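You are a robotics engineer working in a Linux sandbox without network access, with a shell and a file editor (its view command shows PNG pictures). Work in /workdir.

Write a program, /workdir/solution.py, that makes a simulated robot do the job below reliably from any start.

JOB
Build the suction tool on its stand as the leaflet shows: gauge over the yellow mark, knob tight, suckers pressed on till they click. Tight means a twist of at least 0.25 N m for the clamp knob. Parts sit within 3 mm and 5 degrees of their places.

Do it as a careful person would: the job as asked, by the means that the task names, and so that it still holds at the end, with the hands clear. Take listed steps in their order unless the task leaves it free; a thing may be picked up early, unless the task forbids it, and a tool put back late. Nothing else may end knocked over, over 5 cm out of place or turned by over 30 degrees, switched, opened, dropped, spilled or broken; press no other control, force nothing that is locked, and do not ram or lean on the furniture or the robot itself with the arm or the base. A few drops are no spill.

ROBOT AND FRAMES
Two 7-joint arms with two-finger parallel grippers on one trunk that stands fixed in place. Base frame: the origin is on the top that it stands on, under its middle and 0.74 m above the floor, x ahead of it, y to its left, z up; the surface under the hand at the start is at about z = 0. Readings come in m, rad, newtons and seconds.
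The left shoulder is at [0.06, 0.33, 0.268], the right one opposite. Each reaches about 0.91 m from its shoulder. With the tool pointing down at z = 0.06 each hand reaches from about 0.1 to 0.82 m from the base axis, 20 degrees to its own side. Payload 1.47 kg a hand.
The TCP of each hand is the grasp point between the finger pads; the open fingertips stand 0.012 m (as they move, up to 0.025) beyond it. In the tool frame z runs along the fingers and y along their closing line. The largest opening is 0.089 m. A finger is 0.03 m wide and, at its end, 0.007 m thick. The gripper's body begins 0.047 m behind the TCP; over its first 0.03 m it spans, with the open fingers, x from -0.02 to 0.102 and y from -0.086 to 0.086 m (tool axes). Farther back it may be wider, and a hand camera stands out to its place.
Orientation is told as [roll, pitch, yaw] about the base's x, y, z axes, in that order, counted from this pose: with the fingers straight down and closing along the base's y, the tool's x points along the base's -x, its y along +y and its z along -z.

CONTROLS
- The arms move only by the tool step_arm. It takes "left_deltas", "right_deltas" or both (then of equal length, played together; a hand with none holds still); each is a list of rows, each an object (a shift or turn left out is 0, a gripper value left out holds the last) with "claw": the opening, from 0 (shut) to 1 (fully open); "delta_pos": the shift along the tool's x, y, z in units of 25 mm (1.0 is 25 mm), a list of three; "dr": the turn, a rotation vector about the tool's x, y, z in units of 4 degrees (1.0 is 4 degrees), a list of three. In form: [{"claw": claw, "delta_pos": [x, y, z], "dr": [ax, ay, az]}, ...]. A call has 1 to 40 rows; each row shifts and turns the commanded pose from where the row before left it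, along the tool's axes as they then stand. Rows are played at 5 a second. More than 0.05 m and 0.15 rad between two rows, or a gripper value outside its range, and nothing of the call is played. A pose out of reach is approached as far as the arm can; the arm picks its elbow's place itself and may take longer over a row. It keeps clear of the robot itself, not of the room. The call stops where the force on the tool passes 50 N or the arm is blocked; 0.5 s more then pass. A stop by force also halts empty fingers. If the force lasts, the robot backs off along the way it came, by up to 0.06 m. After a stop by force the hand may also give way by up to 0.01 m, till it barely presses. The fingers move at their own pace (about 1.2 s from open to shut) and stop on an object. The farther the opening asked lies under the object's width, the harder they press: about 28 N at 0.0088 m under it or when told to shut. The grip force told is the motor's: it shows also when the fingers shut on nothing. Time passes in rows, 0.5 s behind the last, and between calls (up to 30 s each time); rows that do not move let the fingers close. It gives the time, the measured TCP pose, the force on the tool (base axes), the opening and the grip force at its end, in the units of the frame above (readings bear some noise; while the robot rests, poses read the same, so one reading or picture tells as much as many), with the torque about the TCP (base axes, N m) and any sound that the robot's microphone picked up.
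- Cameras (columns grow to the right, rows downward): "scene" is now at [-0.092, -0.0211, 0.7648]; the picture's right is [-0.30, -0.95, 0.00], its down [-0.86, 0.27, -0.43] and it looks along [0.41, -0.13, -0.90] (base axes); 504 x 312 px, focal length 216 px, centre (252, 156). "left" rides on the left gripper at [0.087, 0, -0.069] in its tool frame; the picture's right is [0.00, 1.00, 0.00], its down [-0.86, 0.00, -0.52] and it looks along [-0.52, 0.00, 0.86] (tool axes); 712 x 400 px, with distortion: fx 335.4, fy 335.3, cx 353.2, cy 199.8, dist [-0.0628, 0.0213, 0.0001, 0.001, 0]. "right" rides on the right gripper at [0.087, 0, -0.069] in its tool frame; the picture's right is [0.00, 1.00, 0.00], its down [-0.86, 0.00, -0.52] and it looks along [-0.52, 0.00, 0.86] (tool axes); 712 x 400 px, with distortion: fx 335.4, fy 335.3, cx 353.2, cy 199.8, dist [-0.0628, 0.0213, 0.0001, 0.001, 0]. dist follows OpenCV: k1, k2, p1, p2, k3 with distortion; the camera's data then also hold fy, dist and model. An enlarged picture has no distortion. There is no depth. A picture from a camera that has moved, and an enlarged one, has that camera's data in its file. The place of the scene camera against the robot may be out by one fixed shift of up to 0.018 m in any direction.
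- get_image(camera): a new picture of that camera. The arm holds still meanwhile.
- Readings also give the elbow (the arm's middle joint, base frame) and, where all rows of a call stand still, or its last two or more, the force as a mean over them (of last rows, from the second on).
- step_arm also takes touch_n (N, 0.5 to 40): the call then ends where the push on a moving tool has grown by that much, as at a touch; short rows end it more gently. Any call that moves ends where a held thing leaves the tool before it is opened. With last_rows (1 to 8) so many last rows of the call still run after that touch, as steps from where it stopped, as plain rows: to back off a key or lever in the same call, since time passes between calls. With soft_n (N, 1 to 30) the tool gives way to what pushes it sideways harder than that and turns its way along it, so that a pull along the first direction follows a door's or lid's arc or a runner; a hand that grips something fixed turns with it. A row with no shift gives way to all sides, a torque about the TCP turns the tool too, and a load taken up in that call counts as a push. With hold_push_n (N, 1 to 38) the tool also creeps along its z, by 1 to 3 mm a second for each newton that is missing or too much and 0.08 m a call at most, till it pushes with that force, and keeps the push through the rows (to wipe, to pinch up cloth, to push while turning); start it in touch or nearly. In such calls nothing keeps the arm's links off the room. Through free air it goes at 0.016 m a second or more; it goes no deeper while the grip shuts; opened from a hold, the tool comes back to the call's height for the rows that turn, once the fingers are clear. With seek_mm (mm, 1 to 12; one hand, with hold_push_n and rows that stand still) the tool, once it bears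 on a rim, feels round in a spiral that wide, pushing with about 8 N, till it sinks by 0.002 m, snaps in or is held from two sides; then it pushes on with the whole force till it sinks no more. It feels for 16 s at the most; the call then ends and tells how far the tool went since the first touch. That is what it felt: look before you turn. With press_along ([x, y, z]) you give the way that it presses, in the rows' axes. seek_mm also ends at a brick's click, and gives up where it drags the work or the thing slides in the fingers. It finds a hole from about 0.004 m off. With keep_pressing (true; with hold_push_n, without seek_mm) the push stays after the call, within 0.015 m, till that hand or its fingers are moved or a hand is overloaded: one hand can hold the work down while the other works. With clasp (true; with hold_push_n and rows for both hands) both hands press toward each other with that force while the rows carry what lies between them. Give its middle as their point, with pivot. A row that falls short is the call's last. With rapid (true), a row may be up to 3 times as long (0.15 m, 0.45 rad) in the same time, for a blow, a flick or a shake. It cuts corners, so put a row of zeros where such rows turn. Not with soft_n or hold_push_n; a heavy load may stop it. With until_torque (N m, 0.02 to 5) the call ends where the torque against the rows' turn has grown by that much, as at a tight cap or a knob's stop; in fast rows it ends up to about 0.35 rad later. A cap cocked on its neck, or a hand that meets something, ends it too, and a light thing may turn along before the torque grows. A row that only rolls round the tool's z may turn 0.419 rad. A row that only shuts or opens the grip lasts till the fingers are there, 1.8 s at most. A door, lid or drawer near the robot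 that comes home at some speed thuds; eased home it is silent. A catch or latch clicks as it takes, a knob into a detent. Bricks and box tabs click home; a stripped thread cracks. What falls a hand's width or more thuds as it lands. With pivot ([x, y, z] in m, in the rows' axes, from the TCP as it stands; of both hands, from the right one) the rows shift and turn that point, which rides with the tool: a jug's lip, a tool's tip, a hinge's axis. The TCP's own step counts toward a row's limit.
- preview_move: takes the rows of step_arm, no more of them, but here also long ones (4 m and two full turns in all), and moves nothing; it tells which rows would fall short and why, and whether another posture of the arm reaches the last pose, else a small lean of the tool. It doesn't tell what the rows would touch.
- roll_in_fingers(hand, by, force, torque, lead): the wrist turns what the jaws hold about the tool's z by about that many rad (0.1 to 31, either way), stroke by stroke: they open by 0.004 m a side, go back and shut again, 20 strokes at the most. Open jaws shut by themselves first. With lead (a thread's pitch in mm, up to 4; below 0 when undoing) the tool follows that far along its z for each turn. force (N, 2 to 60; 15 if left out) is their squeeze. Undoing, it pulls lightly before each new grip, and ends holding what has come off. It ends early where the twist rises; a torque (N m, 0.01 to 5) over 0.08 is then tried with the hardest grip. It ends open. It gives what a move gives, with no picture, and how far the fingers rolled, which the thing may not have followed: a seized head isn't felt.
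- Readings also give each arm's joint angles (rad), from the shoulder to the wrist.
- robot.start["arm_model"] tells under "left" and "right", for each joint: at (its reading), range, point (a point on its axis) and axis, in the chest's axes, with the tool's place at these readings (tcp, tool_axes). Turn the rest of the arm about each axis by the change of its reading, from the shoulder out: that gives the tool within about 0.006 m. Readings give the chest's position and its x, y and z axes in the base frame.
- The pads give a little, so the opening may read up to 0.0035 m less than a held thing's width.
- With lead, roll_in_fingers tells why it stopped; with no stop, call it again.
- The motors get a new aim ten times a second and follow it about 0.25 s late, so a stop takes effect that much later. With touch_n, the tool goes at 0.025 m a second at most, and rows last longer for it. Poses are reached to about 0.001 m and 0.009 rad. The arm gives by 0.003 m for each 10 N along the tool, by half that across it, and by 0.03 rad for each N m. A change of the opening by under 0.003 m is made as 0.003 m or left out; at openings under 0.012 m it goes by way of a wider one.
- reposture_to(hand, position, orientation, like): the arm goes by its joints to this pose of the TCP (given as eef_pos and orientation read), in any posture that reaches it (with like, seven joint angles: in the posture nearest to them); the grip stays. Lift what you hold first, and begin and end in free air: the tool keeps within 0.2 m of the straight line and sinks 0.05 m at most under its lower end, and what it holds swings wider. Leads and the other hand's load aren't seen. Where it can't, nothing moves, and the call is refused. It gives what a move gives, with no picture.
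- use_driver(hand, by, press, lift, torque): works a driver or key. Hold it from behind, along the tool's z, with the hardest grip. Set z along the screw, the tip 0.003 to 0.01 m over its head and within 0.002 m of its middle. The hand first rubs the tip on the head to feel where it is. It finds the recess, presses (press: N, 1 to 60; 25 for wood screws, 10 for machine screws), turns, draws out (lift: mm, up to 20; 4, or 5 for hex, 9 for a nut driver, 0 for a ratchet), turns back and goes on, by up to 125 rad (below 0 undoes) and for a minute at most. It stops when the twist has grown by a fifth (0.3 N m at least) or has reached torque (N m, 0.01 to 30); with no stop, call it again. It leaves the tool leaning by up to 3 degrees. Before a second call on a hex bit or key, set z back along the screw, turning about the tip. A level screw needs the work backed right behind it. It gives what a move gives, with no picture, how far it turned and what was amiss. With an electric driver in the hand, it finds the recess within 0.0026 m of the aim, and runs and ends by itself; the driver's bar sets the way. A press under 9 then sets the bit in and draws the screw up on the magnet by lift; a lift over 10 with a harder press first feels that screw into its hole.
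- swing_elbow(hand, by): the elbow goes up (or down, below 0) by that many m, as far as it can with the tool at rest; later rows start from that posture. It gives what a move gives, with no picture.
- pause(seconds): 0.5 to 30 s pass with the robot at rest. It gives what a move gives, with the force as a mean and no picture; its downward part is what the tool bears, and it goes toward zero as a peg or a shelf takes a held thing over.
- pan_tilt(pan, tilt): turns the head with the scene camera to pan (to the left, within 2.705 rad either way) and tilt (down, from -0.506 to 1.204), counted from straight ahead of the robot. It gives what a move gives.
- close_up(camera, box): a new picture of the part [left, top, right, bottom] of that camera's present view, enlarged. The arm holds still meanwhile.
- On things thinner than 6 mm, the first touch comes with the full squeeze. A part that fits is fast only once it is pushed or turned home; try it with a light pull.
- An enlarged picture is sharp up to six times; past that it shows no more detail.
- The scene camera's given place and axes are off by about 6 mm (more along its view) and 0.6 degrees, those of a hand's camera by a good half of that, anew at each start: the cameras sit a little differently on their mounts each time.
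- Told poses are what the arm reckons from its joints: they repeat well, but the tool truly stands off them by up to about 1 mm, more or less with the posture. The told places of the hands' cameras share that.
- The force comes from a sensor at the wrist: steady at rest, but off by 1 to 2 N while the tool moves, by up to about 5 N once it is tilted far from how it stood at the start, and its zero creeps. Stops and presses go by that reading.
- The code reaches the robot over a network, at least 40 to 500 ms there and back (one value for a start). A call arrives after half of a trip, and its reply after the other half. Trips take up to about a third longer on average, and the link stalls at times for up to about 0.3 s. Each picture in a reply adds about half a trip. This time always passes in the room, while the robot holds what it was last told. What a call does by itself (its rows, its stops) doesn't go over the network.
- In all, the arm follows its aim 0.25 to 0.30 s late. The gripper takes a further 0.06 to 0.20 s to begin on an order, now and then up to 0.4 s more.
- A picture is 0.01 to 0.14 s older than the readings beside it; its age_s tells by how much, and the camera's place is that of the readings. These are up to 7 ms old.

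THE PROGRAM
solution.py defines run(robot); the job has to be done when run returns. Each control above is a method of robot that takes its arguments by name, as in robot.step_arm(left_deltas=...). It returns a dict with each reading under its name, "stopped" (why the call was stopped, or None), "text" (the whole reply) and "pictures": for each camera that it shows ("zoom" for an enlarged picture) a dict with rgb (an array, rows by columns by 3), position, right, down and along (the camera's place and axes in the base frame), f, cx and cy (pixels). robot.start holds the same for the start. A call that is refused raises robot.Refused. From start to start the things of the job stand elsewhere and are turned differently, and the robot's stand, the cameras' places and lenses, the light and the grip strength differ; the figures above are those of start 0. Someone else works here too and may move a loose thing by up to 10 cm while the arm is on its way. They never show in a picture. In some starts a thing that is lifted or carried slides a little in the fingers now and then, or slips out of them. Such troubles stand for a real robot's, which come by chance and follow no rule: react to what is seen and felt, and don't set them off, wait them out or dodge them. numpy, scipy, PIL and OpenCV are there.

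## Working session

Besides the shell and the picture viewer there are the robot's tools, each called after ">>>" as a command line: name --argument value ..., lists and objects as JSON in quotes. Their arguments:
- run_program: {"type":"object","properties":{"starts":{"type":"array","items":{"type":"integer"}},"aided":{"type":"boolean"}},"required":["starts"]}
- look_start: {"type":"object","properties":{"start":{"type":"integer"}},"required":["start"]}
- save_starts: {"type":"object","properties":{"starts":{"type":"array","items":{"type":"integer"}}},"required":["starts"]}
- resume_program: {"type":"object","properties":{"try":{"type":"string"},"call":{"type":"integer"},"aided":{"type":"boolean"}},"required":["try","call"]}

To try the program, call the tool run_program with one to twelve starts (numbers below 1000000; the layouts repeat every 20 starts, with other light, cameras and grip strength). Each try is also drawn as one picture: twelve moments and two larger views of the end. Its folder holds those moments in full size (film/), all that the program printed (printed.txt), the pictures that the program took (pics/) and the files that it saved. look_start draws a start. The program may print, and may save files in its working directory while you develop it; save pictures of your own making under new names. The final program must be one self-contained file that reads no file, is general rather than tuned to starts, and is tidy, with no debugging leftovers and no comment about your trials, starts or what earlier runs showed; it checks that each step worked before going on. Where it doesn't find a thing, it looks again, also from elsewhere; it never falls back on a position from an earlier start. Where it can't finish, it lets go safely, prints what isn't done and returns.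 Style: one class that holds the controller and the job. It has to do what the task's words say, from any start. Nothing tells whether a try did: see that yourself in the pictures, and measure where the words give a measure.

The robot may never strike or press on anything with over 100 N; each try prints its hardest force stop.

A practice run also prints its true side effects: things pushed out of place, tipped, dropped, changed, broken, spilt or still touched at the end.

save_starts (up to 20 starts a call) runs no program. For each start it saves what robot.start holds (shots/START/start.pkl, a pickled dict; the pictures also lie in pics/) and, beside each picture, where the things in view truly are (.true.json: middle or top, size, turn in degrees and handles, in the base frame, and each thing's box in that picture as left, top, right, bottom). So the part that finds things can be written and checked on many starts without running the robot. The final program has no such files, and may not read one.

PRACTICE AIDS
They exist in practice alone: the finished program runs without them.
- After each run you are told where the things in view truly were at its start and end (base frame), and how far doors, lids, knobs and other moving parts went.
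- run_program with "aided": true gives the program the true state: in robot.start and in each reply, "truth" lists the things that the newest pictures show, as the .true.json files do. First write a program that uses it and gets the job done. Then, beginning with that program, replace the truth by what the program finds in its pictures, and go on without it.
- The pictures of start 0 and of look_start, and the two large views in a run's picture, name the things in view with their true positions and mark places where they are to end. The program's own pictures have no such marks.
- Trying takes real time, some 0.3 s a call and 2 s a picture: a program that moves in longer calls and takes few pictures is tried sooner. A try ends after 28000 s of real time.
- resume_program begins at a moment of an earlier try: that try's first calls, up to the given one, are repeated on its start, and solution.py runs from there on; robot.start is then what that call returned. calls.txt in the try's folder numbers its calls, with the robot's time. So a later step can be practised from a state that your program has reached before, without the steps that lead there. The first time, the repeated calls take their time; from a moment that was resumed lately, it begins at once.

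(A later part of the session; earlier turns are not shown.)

```bash
cd /workdir; ls; ls dev; cat dev/base.py; cat dev/e1.py; cat dev/mont.py
```

```text
dev
pics
runs
shots
solution.py
start0
base.py
cal5.npy
e1.py
mont.py
scenes0.png
scenes1.png
t.png
t.py
t2.png
t3.png
import numpy as np, cv2, json, pickle
from scipy.spatial.transform import Rotation as Rot
R0=np.diag([-1.,1.,-1.])
def Rz(a): return Rot.from_euler('z',a).as_matrix()
def ori2R(o): return Rot.from_euler('xyz',o).as_matrix()@R0
def R2ori(R): return Rot.from_matrix(R@R0.T).as_euler('xyz')
def proj(p, P):
    d=np.array(P)-p['position']
    z=d@p['along']
    x,y=(d@p['right'])/z,(d@p['down'])/z
    if 'dist' in p:
        k1,k2,p1,p2,k3=p['dist']; r2=x*x+y*y; g=1+k1*r2+k2*r2*r2
        x,y=x*g+2*p1*x*y+p2*(r2+2*x*x), y*g+p1*(r2+2*y*y)+2*p2*x*y
    return p['cx']+p['f']*x, p['cy']+p.get('fy',p['f'])*y
class B:
    def __init__(s,robot):
        s.r=robot; s.last=robot.start; s.pics=dict(robot.start['pictures']); s.n=0
    def upd(s,r):
        s.last={**s.last,**r}; s.pics.update(r['pictures']); return r
    def pose(s,h):
        return np.array(s.last[h+'_eef_pos']), ori2R(s.last[h+'_orientation'])
    def rows(s,h,p,R,step=0.04,turn=0.13,claw=None):
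        p0,Ra=s.pose(h)
        rv=Rot.from_matrix(Ra.T@R).as_rotvec()
        n=int(max(1,np.ceil(np.linalg.norm(p-p0)/step),np.ceil(np.linalg.norm(rv)/turn)))
        rows=[]
        for i in range(n):
            Ri=Ra@Rot.from_rotvec(rv*i/n).as_matrix()
            row={'delta_pos':(Ri.T@(p-p0)/n/0.025).tolist(),'dr':(np.degrees(rv/n)/4).tolist()}
            if claw is not None: row['claw']=claw
            rows.append(row)
        return rows
    def go(s,h,p,R,step=0.04,turn=0.13,claw=None,**kw):
        p=np.array(p,float)
        rows=s.rows(h,p,R,step,turn,claw)
        for i in range(0,len(rows),40):
            r=s.upd(s.r.step_arm(**{h+'_deltas':rows[i:i+40]},**kw))
        q,Q=s.pose(h)
        print('go',h,np.round(p,4),'err',np.round((q-p)*1000,1),np.round(np.degrees(Rot.from_matrix(Q@R.T).as_rotvec()),2),r['stopped'],'F',r[h+'_force'],'T',r[h+'_wrist_torque'],'w',r[h+'_width'],'j',r[h+'_joint angles'])
        return r
    def zoom(s,cam,P,half,name=None):
        pic=s.pics[cam]
        u,v=proj(pic,P)
        H,W=pic['rgb'].shape[:2]
        d=(np.array(P)-pic['position'])@pic['along']
        hh=half*pic['f']/d; hw=hh*W/H
        box=[int(max(0,u-hw)),int(max(0,v-hh)),int(min(W,u+hw)),int(min(H,v+hh))]
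        r=s.r.close_up(camera=cam,box=box)
        z=r['pictures']['zoom']
        print('zoom',cam,name,box,z['rgb'].shape,z['f'],z['cx'],z['cy'])
        if name: pickle.dump(z,open(name+'.pkl','wb'))
        return z
class Kin:
    def __init__(s,start,h):
        m=start['arm_model'][h]
        s.at=np.array(m['at']); s.rng=np.array(m['range'])
        C=np.array(start['chest position'])
        s.pt=np.array(m['point'])+C; s.ax=np.array(m['axis']); s.ax/=np.linalg.norm(s.ax,axis=1)[:,None]
        s.tcp=np.array(m['tcp'])+C; s.R=np.array(m['tool_axes']).T
    def fk(s,q):
        R=np.eye(3); t=np.zeros(3); P=[];A=[]
        for i in range(7):
            P.append(R@s.pt[i]+t); A.append(R@s.ax[i])
            Ri=Rot.from_rotvec(s.ax[i]*(q[i]-s.at[i])).as_matrix()
            t=R@(s.pt[i]-Ri@s.pt[i])+t; R=R@Ri
        return R@s.tcp+t,R@s.R,np.array(P),np.array(A)
    def ik(s,p,R,q0,qref=None):
        q=np.array(q0,float)
        for it in range(100):
            t,Q,P,A=s.fk(q)
            e=np.r_[p-t,Rot.from_matrix(R@Q.T).as_rotvec()*0.3]
            J=np.vstack([np.cross(A,t-P).T,A.T*0.3])
            Ji=J.T@np.linalg.inv(J@J.T+1e-5*np.eye(6))
            dq=Ji@e+(np.eye(7)-Ji@J)@(np.array([0,0,-q[2],0,0,0,0]))*0.5
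            q=q+dq*min(1,0.3/np.abs(dq).max())
            if np.abs(dq).max()<1e-4: break
        return q,np.linalg.norm(e)
def ext(w): return 0.012+0.055*np.sqrt(1-((w/2-0.00889)/0.055)**2)-0.04204
def short(r,h):
    print('   t',r['time'],'p',r[h+'_eef_pos'],'o',r[h+'_orientation'],'F',r[h+'_force'],'T',r[h+'_wrist_torque'],'w',r[h+'_width'],r[h+'_grasp_force'],'stop',r['stopped'],[l for l in r['text'].split('\n') if not l.startswith(('left','right','chest','head','time'))])
def T(yaw): return Rz(yaw)@R0
class C(B):
    def __init__(s,robot):
        super().__init__(robot); s.cmd={h:B.pose(s,h) for h in ('left','right')}
    def pose(s,h): return s.cmd[h]
    def meas(s,h): return B.pose(s,h)
    def go(s,h,p,R,step=0.04,turn=0.13,claw=None,**kw):
        p=np.array(p,float); p0=s.cmd[h][0]
        rows=s.rows(h,p,R,step,turn,claw)
        for i in range(0,len(rows),40):
            r=s.upd(s.r.step_arm(**{h+'_deltas':rows[i:i+40]},**kw))
            if r['stopped']: break
        q,Q=s.meas(h)
        if r['stopped']:
            d=(p-p0)/max(1e-9,np.linalg.norm(p-p0)); s.cmd[h]=(p0+d*((q-p0)@d),R)
        else: s.cmd[h]=(p,R)
        print('go',h,np.round(p,4),'err',np.round((q-p)*1000,1),np.round(np.degrees(Rot.from_matrix(Q@R.T).as_rotvec()),2),(r['stopped'] or '')[:60],'F',r[h+'_force'],'T',r[h+'_wrist_torque'],'w',r[h+'_width'],[l[:100] for l in r['text'].split('\n') if not l.startswith(('left','right','chest','head','time','stopped'))])
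        return r
    def st(s,h,rows,sync=False,**kw):
        r=s.upd(s.r.step_arm(**{h+'_deltas':rows},**kw)); short(r,h)
        if sync: s.cmd[h]=s.meas(h)
        return r
    def rep(s,h,p,R,k,q7=0):
        p=np.array(p,float)
        q,e=k.ik(p,R,[np.arctan2(p[1]-k.pt[0][1],p[0]-.06)*k.ax[0][2],0,0,1.5,0,1.5,q7])
        q[6]=(q[6]+np.pi)%(2*np.pi)-np.pi
        r=s.upd(s.r.reposture_to(hand=h,position=p.tolist(),orientation=R2ori(R).tolist(),like=q.tolist()))
        s.cmd[h]=(p,R); short(r,h); print('   like',np.round(q,2),r[h+'_joint angles'])
    def pic(s,h,name=None):
        r=s.upd(s.r.get_image(camera=h))
        if name: pickle.dump(r['pictures'][h],open(name+'.pkl','wb'))
        return r
def tr(r,name): print([ (t['centre'],t['yaw'],t['tilt'],t['foot_top_z']) for t in r['truth'] if name in t['name']])
def run(robot):
    b=C(robot)
    ks={h:Kin(robot.start,h) for h in ('left','right')}
    for h in ('left','right'):
        p,R=b.cmd[h]; b.go(h,[p[0],p[1],0.45],R)
        q=np.array([0.5,-0.25,0,0.95,0,2.44,0])
        p,R,_,_=ks[h].fk(q)
        r=b.upd(robot.reposture_to(hand=h,position=p.tolist(),orientation=R2ori(R).tolist(),like=q.tolist())); b.cmd[h]=(p,R)

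    robot.pan_tilt(pan=0,tilt=1.05)
    r=robot.get_image(camera='scene')
    out={'scene':r['pictures']['scene'],'truth':r['truth'],'tiles':[]}
    for y0 in (56,150):
        for x0 in (88,248):
            out['tiles'].append(robot.close_up(camera='scene',box=[x0,y0,x0+168,y0+104])['pictures']['zoom'])
    for h in ('left','right'): out[h]=robot.get_image(camera=h)['pictures'][h]
    pickle.dump(out,open('survey.pkl','wb'))
import sys,pickle,numpy as np
from PIL import Image
out=sys.argv[1]; cols=int(sys.argv[2]); fs=sys.argv[3:]
ims=[Image.fromarray(pickle.load(open(f,'rb'))['rgb']) if f.endswith('pkl') else Image.open(f) for f in fs]
w=max(i.width for i in ims); h=max(i.height for i in ims)
W=Image.new('RGB',(w*cols,h*((len(ims)+cols-1)//cols)))
for i,im in enumerate(ims): W.paste(im,((i%cols)*w,(i//cols)*h))
W.save(out)
```

```bash
cd /workdir; python3 -c "
import pickle,json
s=pickle.load(open('shots/0/start.pkl','rb'))
for k,v in s.items():
    if k=='pictures':
        for kk,vv in v.items(): print(kk,{a:(b if a!='rgb' else b.shape) for a,b in vv.items()})
    elif k=='text': pass
    else: print(k,v)
"; cat shots/0/pics/000_scene.true.json
```

```text
stopped None
time 0.0
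left_eef_pos [0.462, 0.0173, 0.3587]
left_orientation [0.002, 0.002, -0.002]
left_force [0.0, 0.0, 0.0]
left_wrist_torque [0.0, 0.0, 0.0]
left_width 0.0887
left_grasp_force 0.1
left_joint angles [0.49, 0.119, 0.185, 1.524, -0.023, 1.501, -2.466]
left_elbow [0.1311, 0.281, 0.5528]
right_eef_pos [0.4378, -0.482, 0.318]
right_orientation [0.0, 0.0, 0.0]
right_force [0.0, 0.0, 0.0]
right_wrist_torque [0.0, 0.0, 0.0]
right_width 0.0887
right_grasp_force 0.1
right_joint angles [-1.332, -0.374, 0.798, 2.03, 0.269, 1.386, 2.52]
right_elbow [0.0791, -0.251, 0.5541]
chest position [-0.0001, 0.0, 0.268]
chest axes [[1.0, -0.0002, 0.0], [0.0002, 1.0, 0.0], [0.0, 0.0, 1.0]]
head pan, tilt [-0.302, 1.129]
scene {'position': array([-0.092 , -0.0211,  0.7648]), 'right': array([-0.2977, -0.9547,  0.    ]), 'down': array([-0.8632,  0.2692, -0.4272]), 'along': array([ 0.4078, -0.1272, -0.9042]), 'f': 216.0, 'cx': 252.0, 'cy': 156.0, 'age_s': 0.049, 'rgb': (312, 504, 3)}
right {'position': array([ 0.3504, -0.482 ,  0.3875]), 'right': array([ 6.0e-04,  1.0e+00, -1.2e-03]), 'down': array([8.562e-01, 2.000e-04, 5.166e-01]), 'along': array([ 0.5166, -0.0013, -0.8562]), 'f': 335.4, 'cx': 353.2, 'cy': 199.8, 'fy': 335.3, 'dist': array([-0.0628,  0.0213,  0.0001,  0.001 ,  0.    ]), 'model': 'radial', 'age_s': 0.045, 'rgb': (400, 712, 3)}
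left {'position': array([0.3751, 0.0171, 0.4283]), 'right': array([ 2.8e-03,  1.0e+00, -4.0e-04]), 'down': array([ 0.8565, -0.0021,  0.5161]), 'along': array([ 0.5161, -0.0018, -0.8565]), 'f': 335.4, 'cx': 353.2, 'cy': 199.8, 'fy': 335.3, 'dist': array([-0.0628,  0.0213,  0.0001,  0.001 ,  0.    ]), 'model': 'radial', 'age_s': 0.033, 'rgb': (400, 712, 3)}
arm_model {'left': {'at': [0.49131, 0.11903, 0.18553, 1.52455, -0.02217, 1.50168, -2.46632], 'range': [[-3.05433, 3.05433], [-2.02458, 2.05949], [-3.05433, 3.05433], [-0.05236, 3.15905], [-3.05433, 3.05433], [-1.65806, 3.10669], [-3.05433, 3.05433]], 'point': [[0.06, 0.33, 0.0], [0.06, 0.33, 0.0], [0.0907, 0.3136, 0.291], [0.1313, 0.2809, 0.2848], [0.4029, 0.0647, 0.3379], [0.4029, 0.0647, 0.3379], [0.462, 0.0172, 0.2408]], 'axis': [[0.0, 0.0, -1.0], [0.4718, 0.8817, 0.0], [-0.1047, 0.056, -0.9929], [0.6252, 0.7802, -0.0219], [-0.7775, 0.625, 0.0707], [0.6265, 0.7794, 0.0001], [0.0011, -0.0011, 1.0]], 'slides': [False, False, False, False, False, False, False], 'tcp': [0.4619, 0.0174, 0.091], 'tool_axes': [[-1.0, 0.0019, 0.0011], [0.0019, 1.0, 0.0011], [-0.0011, 0.0011, -1.0]]}, 'right': {'at': [-1.33221, -0.37315, 0.79692, 2.02947, 0.26843, 1.38649, 2.51991], 'range': [[-3.05433, 3.05433], [-2.02458, 2.05949], [-3.05433, 3.05433], [-0.05236, 3.15905], [-3.05433, 3.05433], [-1.65806, 3.10669], [-3.05433, 3.05433]], 'point': [[0.06, -0.33, 0.0], [0.06, -0.33, 0.0], [0.0348, -0.2262, 0.2729], [0.0793, -0.2505, 0.2862], [0.3762, -0.4378, 0.2967], [0.3762, -0.4378, 0.2967], [0.4379, -0.482, 0.1997]], 'axis': [[0.0, 0.0, 1.0], [0.9717, 0.2364, 0.0], [-0.0862, 0.3542, 0.9312], [0.5217, 0.8123, -0.2607], [0.7992, -0.5722, -0.1838], [0.5822, 0.8131, -0.0001], [-0.0005, 0.0002, -1.0]], 'slides': [False, False, False, False, False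, False, False], 'tcp': [0.4379, -0.482, 0.0499], 'tool_axes': [[-1.0, -0.0003, 0.0005], [-0.0003, 1.0, 0.0002], [-0.0005, 0.0002, -1.0]]}}
{"time_s": 0.0, "things": [{"name": "ejector block", "centre": [0.226, -0.112, 0.012], "size": [0.056, 0.072, 0.024], "yaw": 176.0, "tilt": 0, "foot_top_z": [0.0, 0.024], "box": [241, 154, 260, 171]}, {"name": "suction frame", "centre": [0.227, 0.183, 0.012], "size": [0.14, 0.092, 0.024], "yaw": 71.0, "tilt": 0, "foot_top_z": [0.0, 0.024], "box": [151, 172, 194, 197]}, {"name": "clamp knob", "centre": [0.221, -0.012, 0.011], "size": [0.04, 0.04, 0.021], "yaw": -170.0, "tilt": 0, "foot_top_z": [0.0, 0.021], "box": [219, 165, 231, 176]}, {"name": "bellows sucker", "centre": [0.129, -0.191, 0.015], "size": [0.03, 0.03, 0.029], "yaw": 158.0, "tilt": 0, "foot_top_z": [0.0, 0.029], "box": [275, 174, 283, 183]}, {"name": "bellows sucker", "centre": [0.354, -0.205, 0.015], "size": [0.03, 0.03, 0.029], "yaw": -139.0, "tilt": 0, "foot_top_z": [0.0, 0.029], "box": [260, 124, 267, 132]}, {"name": "bellows sucker", "centre": [0.197, -0.349, 0.015], "size": [0.03, 0.03, 0.029], "yaw": -138.0, "tilt": 0, "foot_top_z": [0.0, 0.029], "box": [308, 147, 316, 156]}, {"name": "bellows sucker", "centre": [0.24, -0.228, 0.015], "size": [0.03, 0.03, 0.029], "yaw": 93.0, "tilt": 0, "foot_top_z": [0.0, 0.029], "box": [275, 146, 282, 155]}, {"name": "leaflet", "centre": [0.56, -0.112, 0.133], "size": [0.42, 0.193, 0.265], "yaw": -86.0, "tilt": 0, "foot_top_z": [0.0, 0.265], "box": [158, 22, 281, 129]}]}
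```

```bash
cd /workdir; cat > dev/sv.py <<'E'
import pickle,glob,numpy as np,cv2
def load(i):
    f=glob.glob(f'/workdir/runs/01[567]_start{i}/survey.pkl')[0]
    return pickle.load(open(f,'rb'))
def stitch(s):
    t=s['tiles']; 
    im=np.zeros((594,984,3),np.uint8)
    for k,(y0,x0) in enumerate([(56,88),(56,248),(150,88),(150,248)]):
        im[(y0-56)*3:(y0-56)*3+312,(x0-88)*3:(x0-88)*3+504]=t[k]['rgb']
    p=dict(t[0]); p['rgb']=im
    return p
E
python3 -c "
import sys; sys.path.insert(0,'dev')
from sv import *
from PIL import Image
s=load(0); print({k:v for k,v in s['tiles'][0].items() if k!='rgb'});print({k:v for k,v in s['tiles'][3].items() if k!='rgb'})
ims=[stitch(load(i))['rgb'] for i in (0,1,6,7)]
Image.fromarray(np.vstack([np.hstack(ims[:2]),np.hstack(ims[2:])])).save('dev/t.png')
"
```

```text
{'position': array([-8.160e-02,  1.000e-04,  7.708e-01]), 'right': array([ 0.0014, -1.    ,  0.    ]), 'down': array([-0.867 , -0.0012, -0.4984]), 'along': array([ 4.984e-01,  7.000e-04, -8.670e-01]), 'f': 648.1, 'cx': 492.0, 'cy': 300.0, 'age_s': 0.025}
{'position': array([-8.160e-02,  1.000e-04,  7.708e-01]), 'right': array([ 0.0014, -1.    ,  0.    ]), 'down': array([-0.867 , -0.0012, -0.4984]), 'along': array([ 4.984e-01,  7.000e-04, -8.670e-01]), 'f': 648.1, 'cx': 12.0, 'cy': 18.0, 'age_s': 0.029}
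```

View /workdir/dev/t.png

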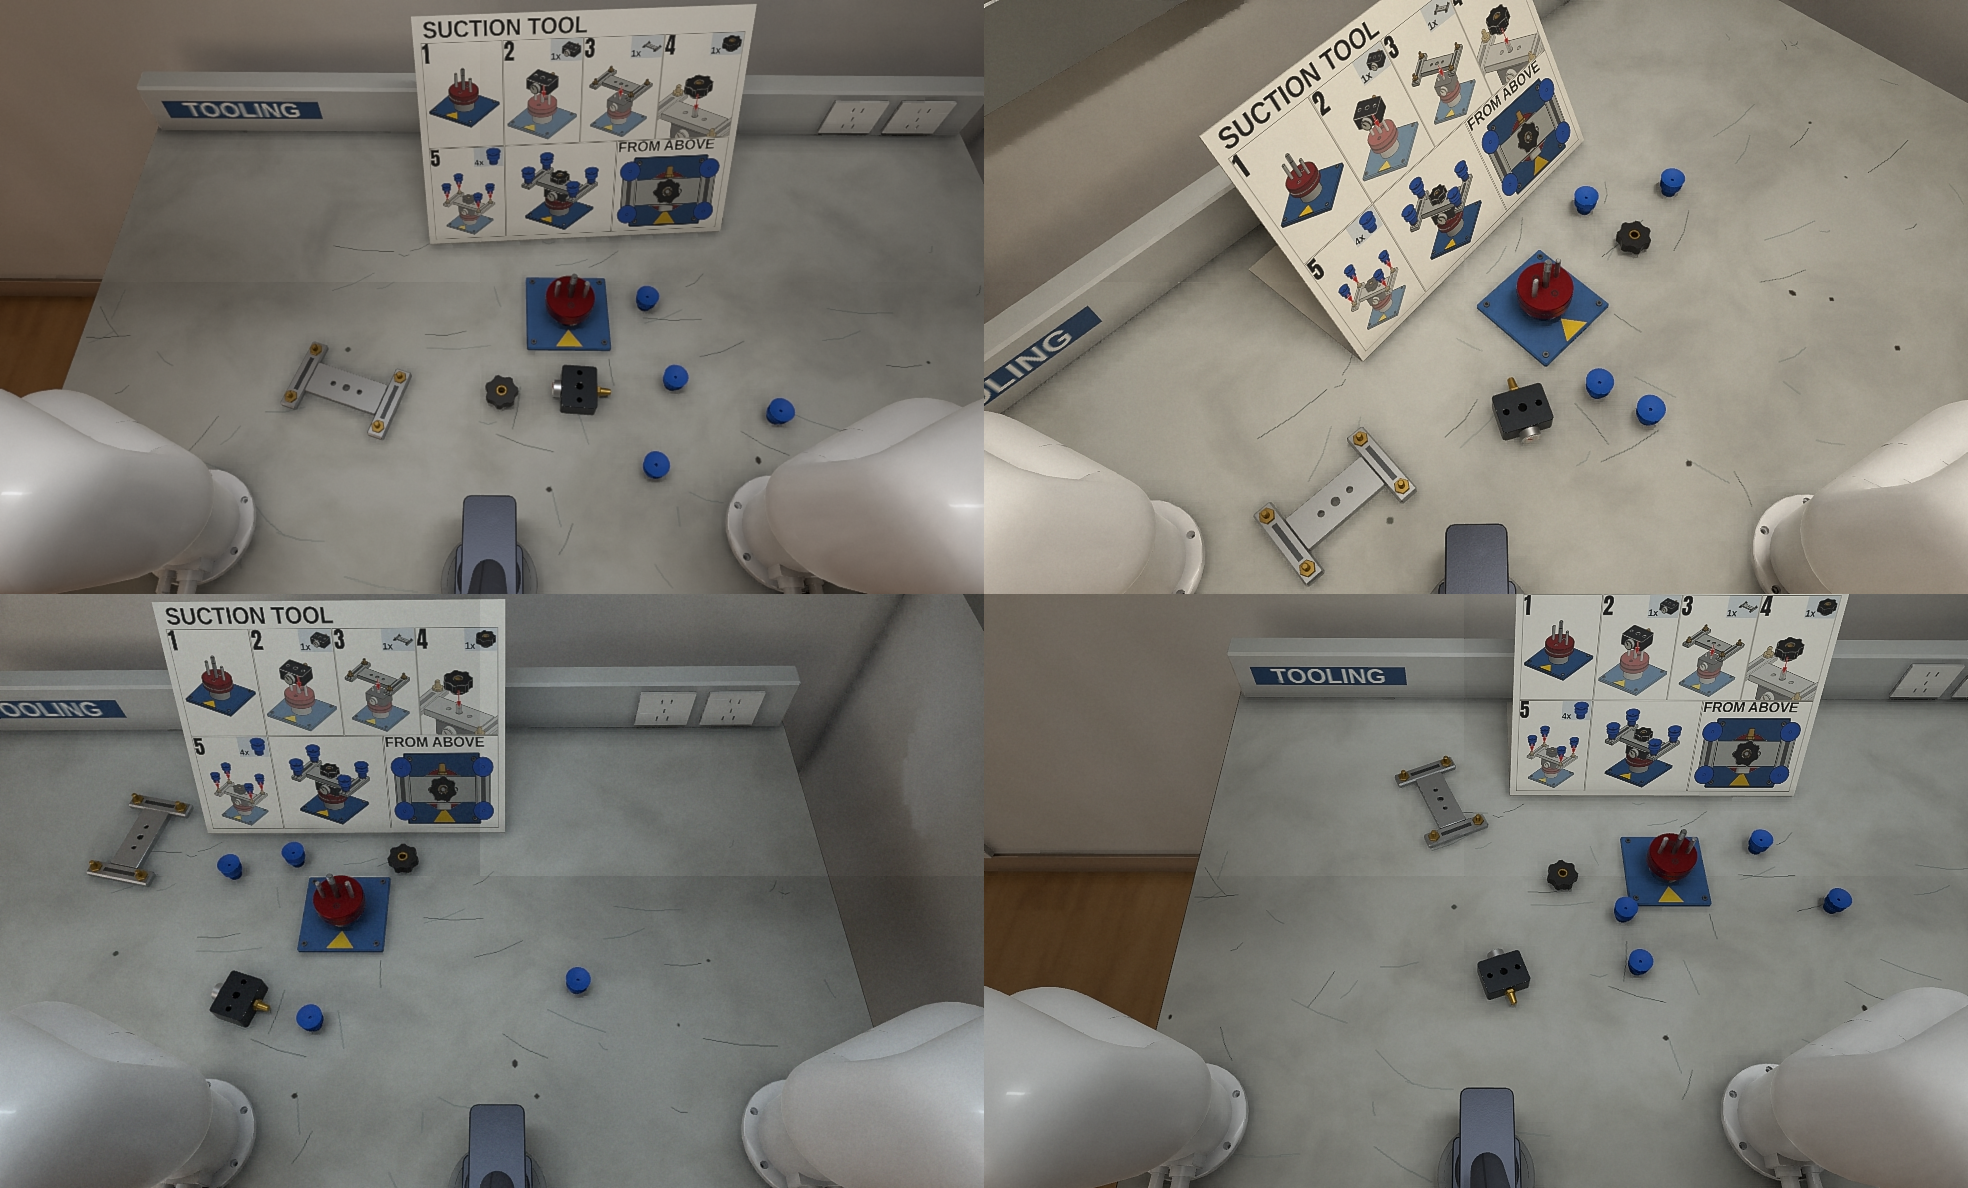

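```bash
cd /workdir; ls runs/005_start0 runs/006_start0 runs/006_start0/pics runs/010_start0 runs/011_start0; python3 dev/mont.py dev/t.png 3 runs/005_start0/stand{0,1,2,3,4}.pkl runs/005_start0/block{0,1,2}.pkl runs/005_start0/frame{0,1,2}.pkl runs/005_start0/knob0.pkl
```

```text
runs/005_start0:
block0.pkl
block0_full.pkl
block1.pkl
block1_full.pkl
block2.pkl
block2_full.pkl
calls.txt
film
film.png
frame0.pkl
frame0_full.pkl
frame1.pkl
frame1_full.pkl
frame2.pkl
frame2_full.pkl
knob0.pkl
knob0_full.pkl
knob1.pkl
knob1_full.pkl
pics
printed.txt
solution.py
stand0.pkl
stand0_full.pkl
stand1.pkl
stand1_full.pkl
stand2.pkl
stand2_full.pkl
stand3.pkl
stand3_full.pkl
stand4.pkl
stand4_full.pkl
suck0.pkl
suck0_full.pkl
suck1.pkl
suck1_full.pkl

runs/006_start0:
calls.txt
film
film.png
pics
printed.txt
solution.py

runs/006_start0/pics:
000_left.json
000_left.png
000_right.json
000_right.png
000_scene.json
000_scene.png
031_right.json
031_right.png
033_right.json
033_right.png
039_right.json
039_right.png
042_right.json
042_right.png

runs/010_start0:
calls.txt
f0.pkl
f1.pkl
f2.pkl
f3.pkl
film
film.png
pics
printed.txt
solution.py

runs/011_start0:
calls.txt
f4.pkl
f5.pkl
film
film.png
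k1.pkl
k2.pkl
k3.pkl
k4.pkl
k5.pkl
k6.pkl
pics
printed.txt
s0.pkl
s1.pkl
s2.pkl
s3.pkl
s3z.pkl
solution.py
```

View /workdir/dev/t.png

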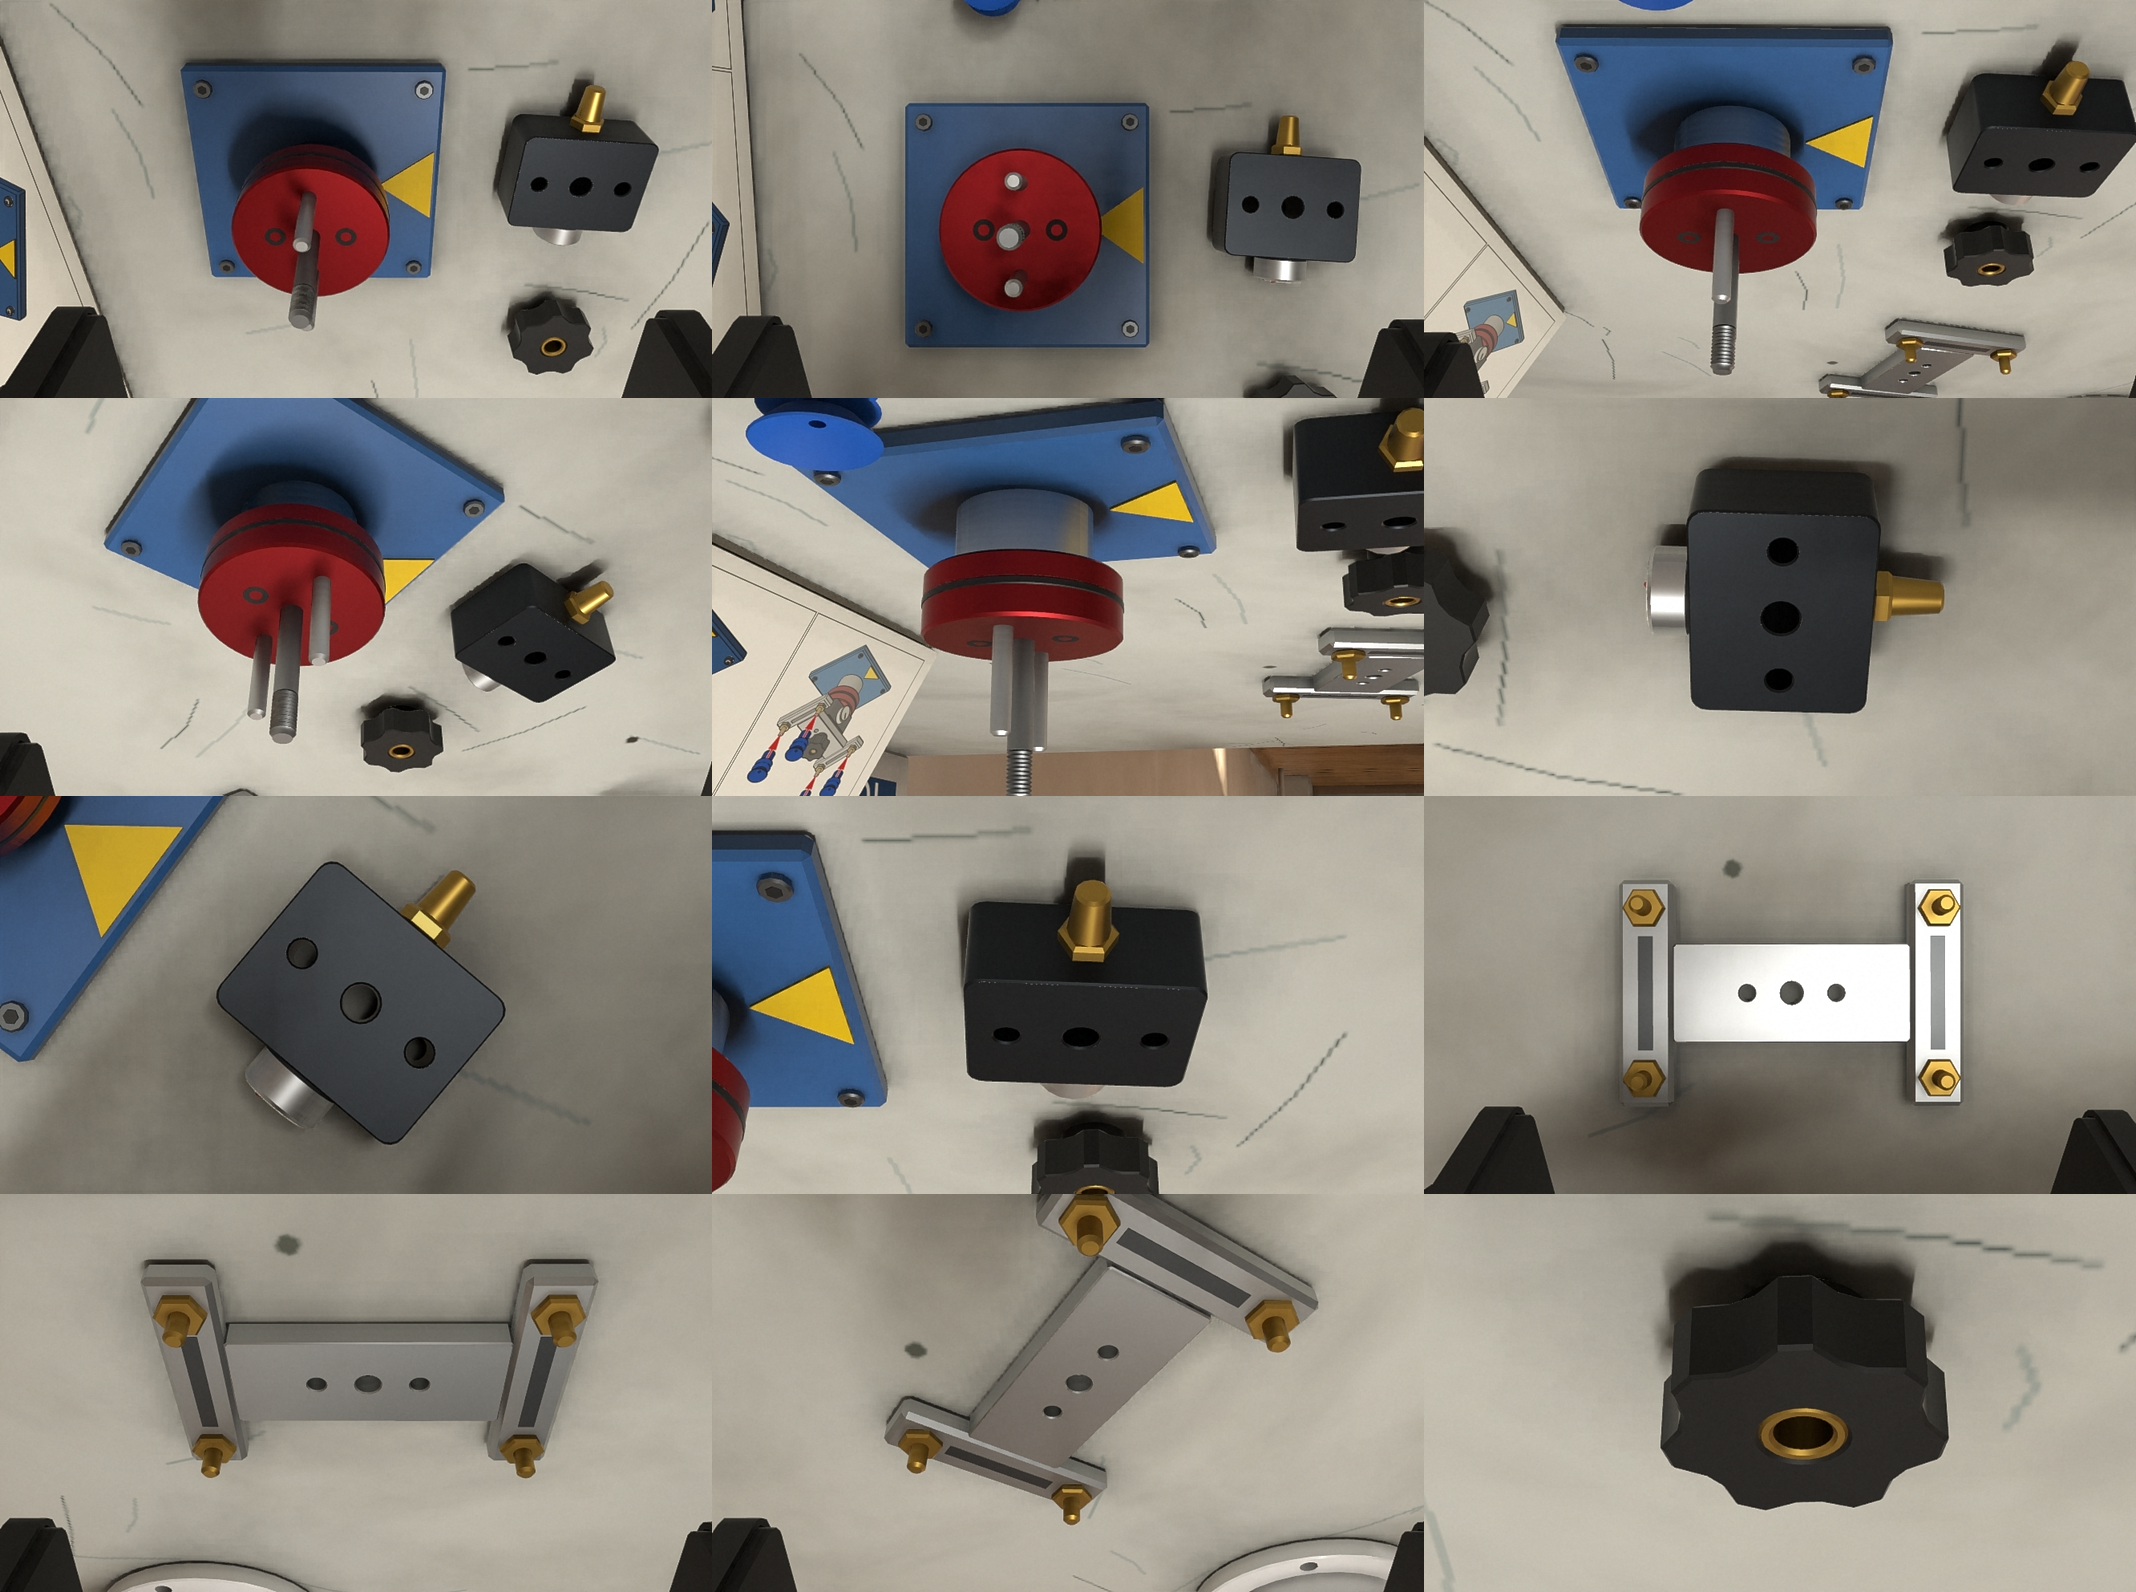

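```bash
cd /workdir; python3 dev/mont.py dev/t.png 3 runs/006_start0/pics/03{1,3}_right.png runs/010_start0/f{1,2,3}.pkl runs/011_start0/{k1,k2,k3,s1,s2,s3,s3z}.pkl
```

```text
(no output)
```

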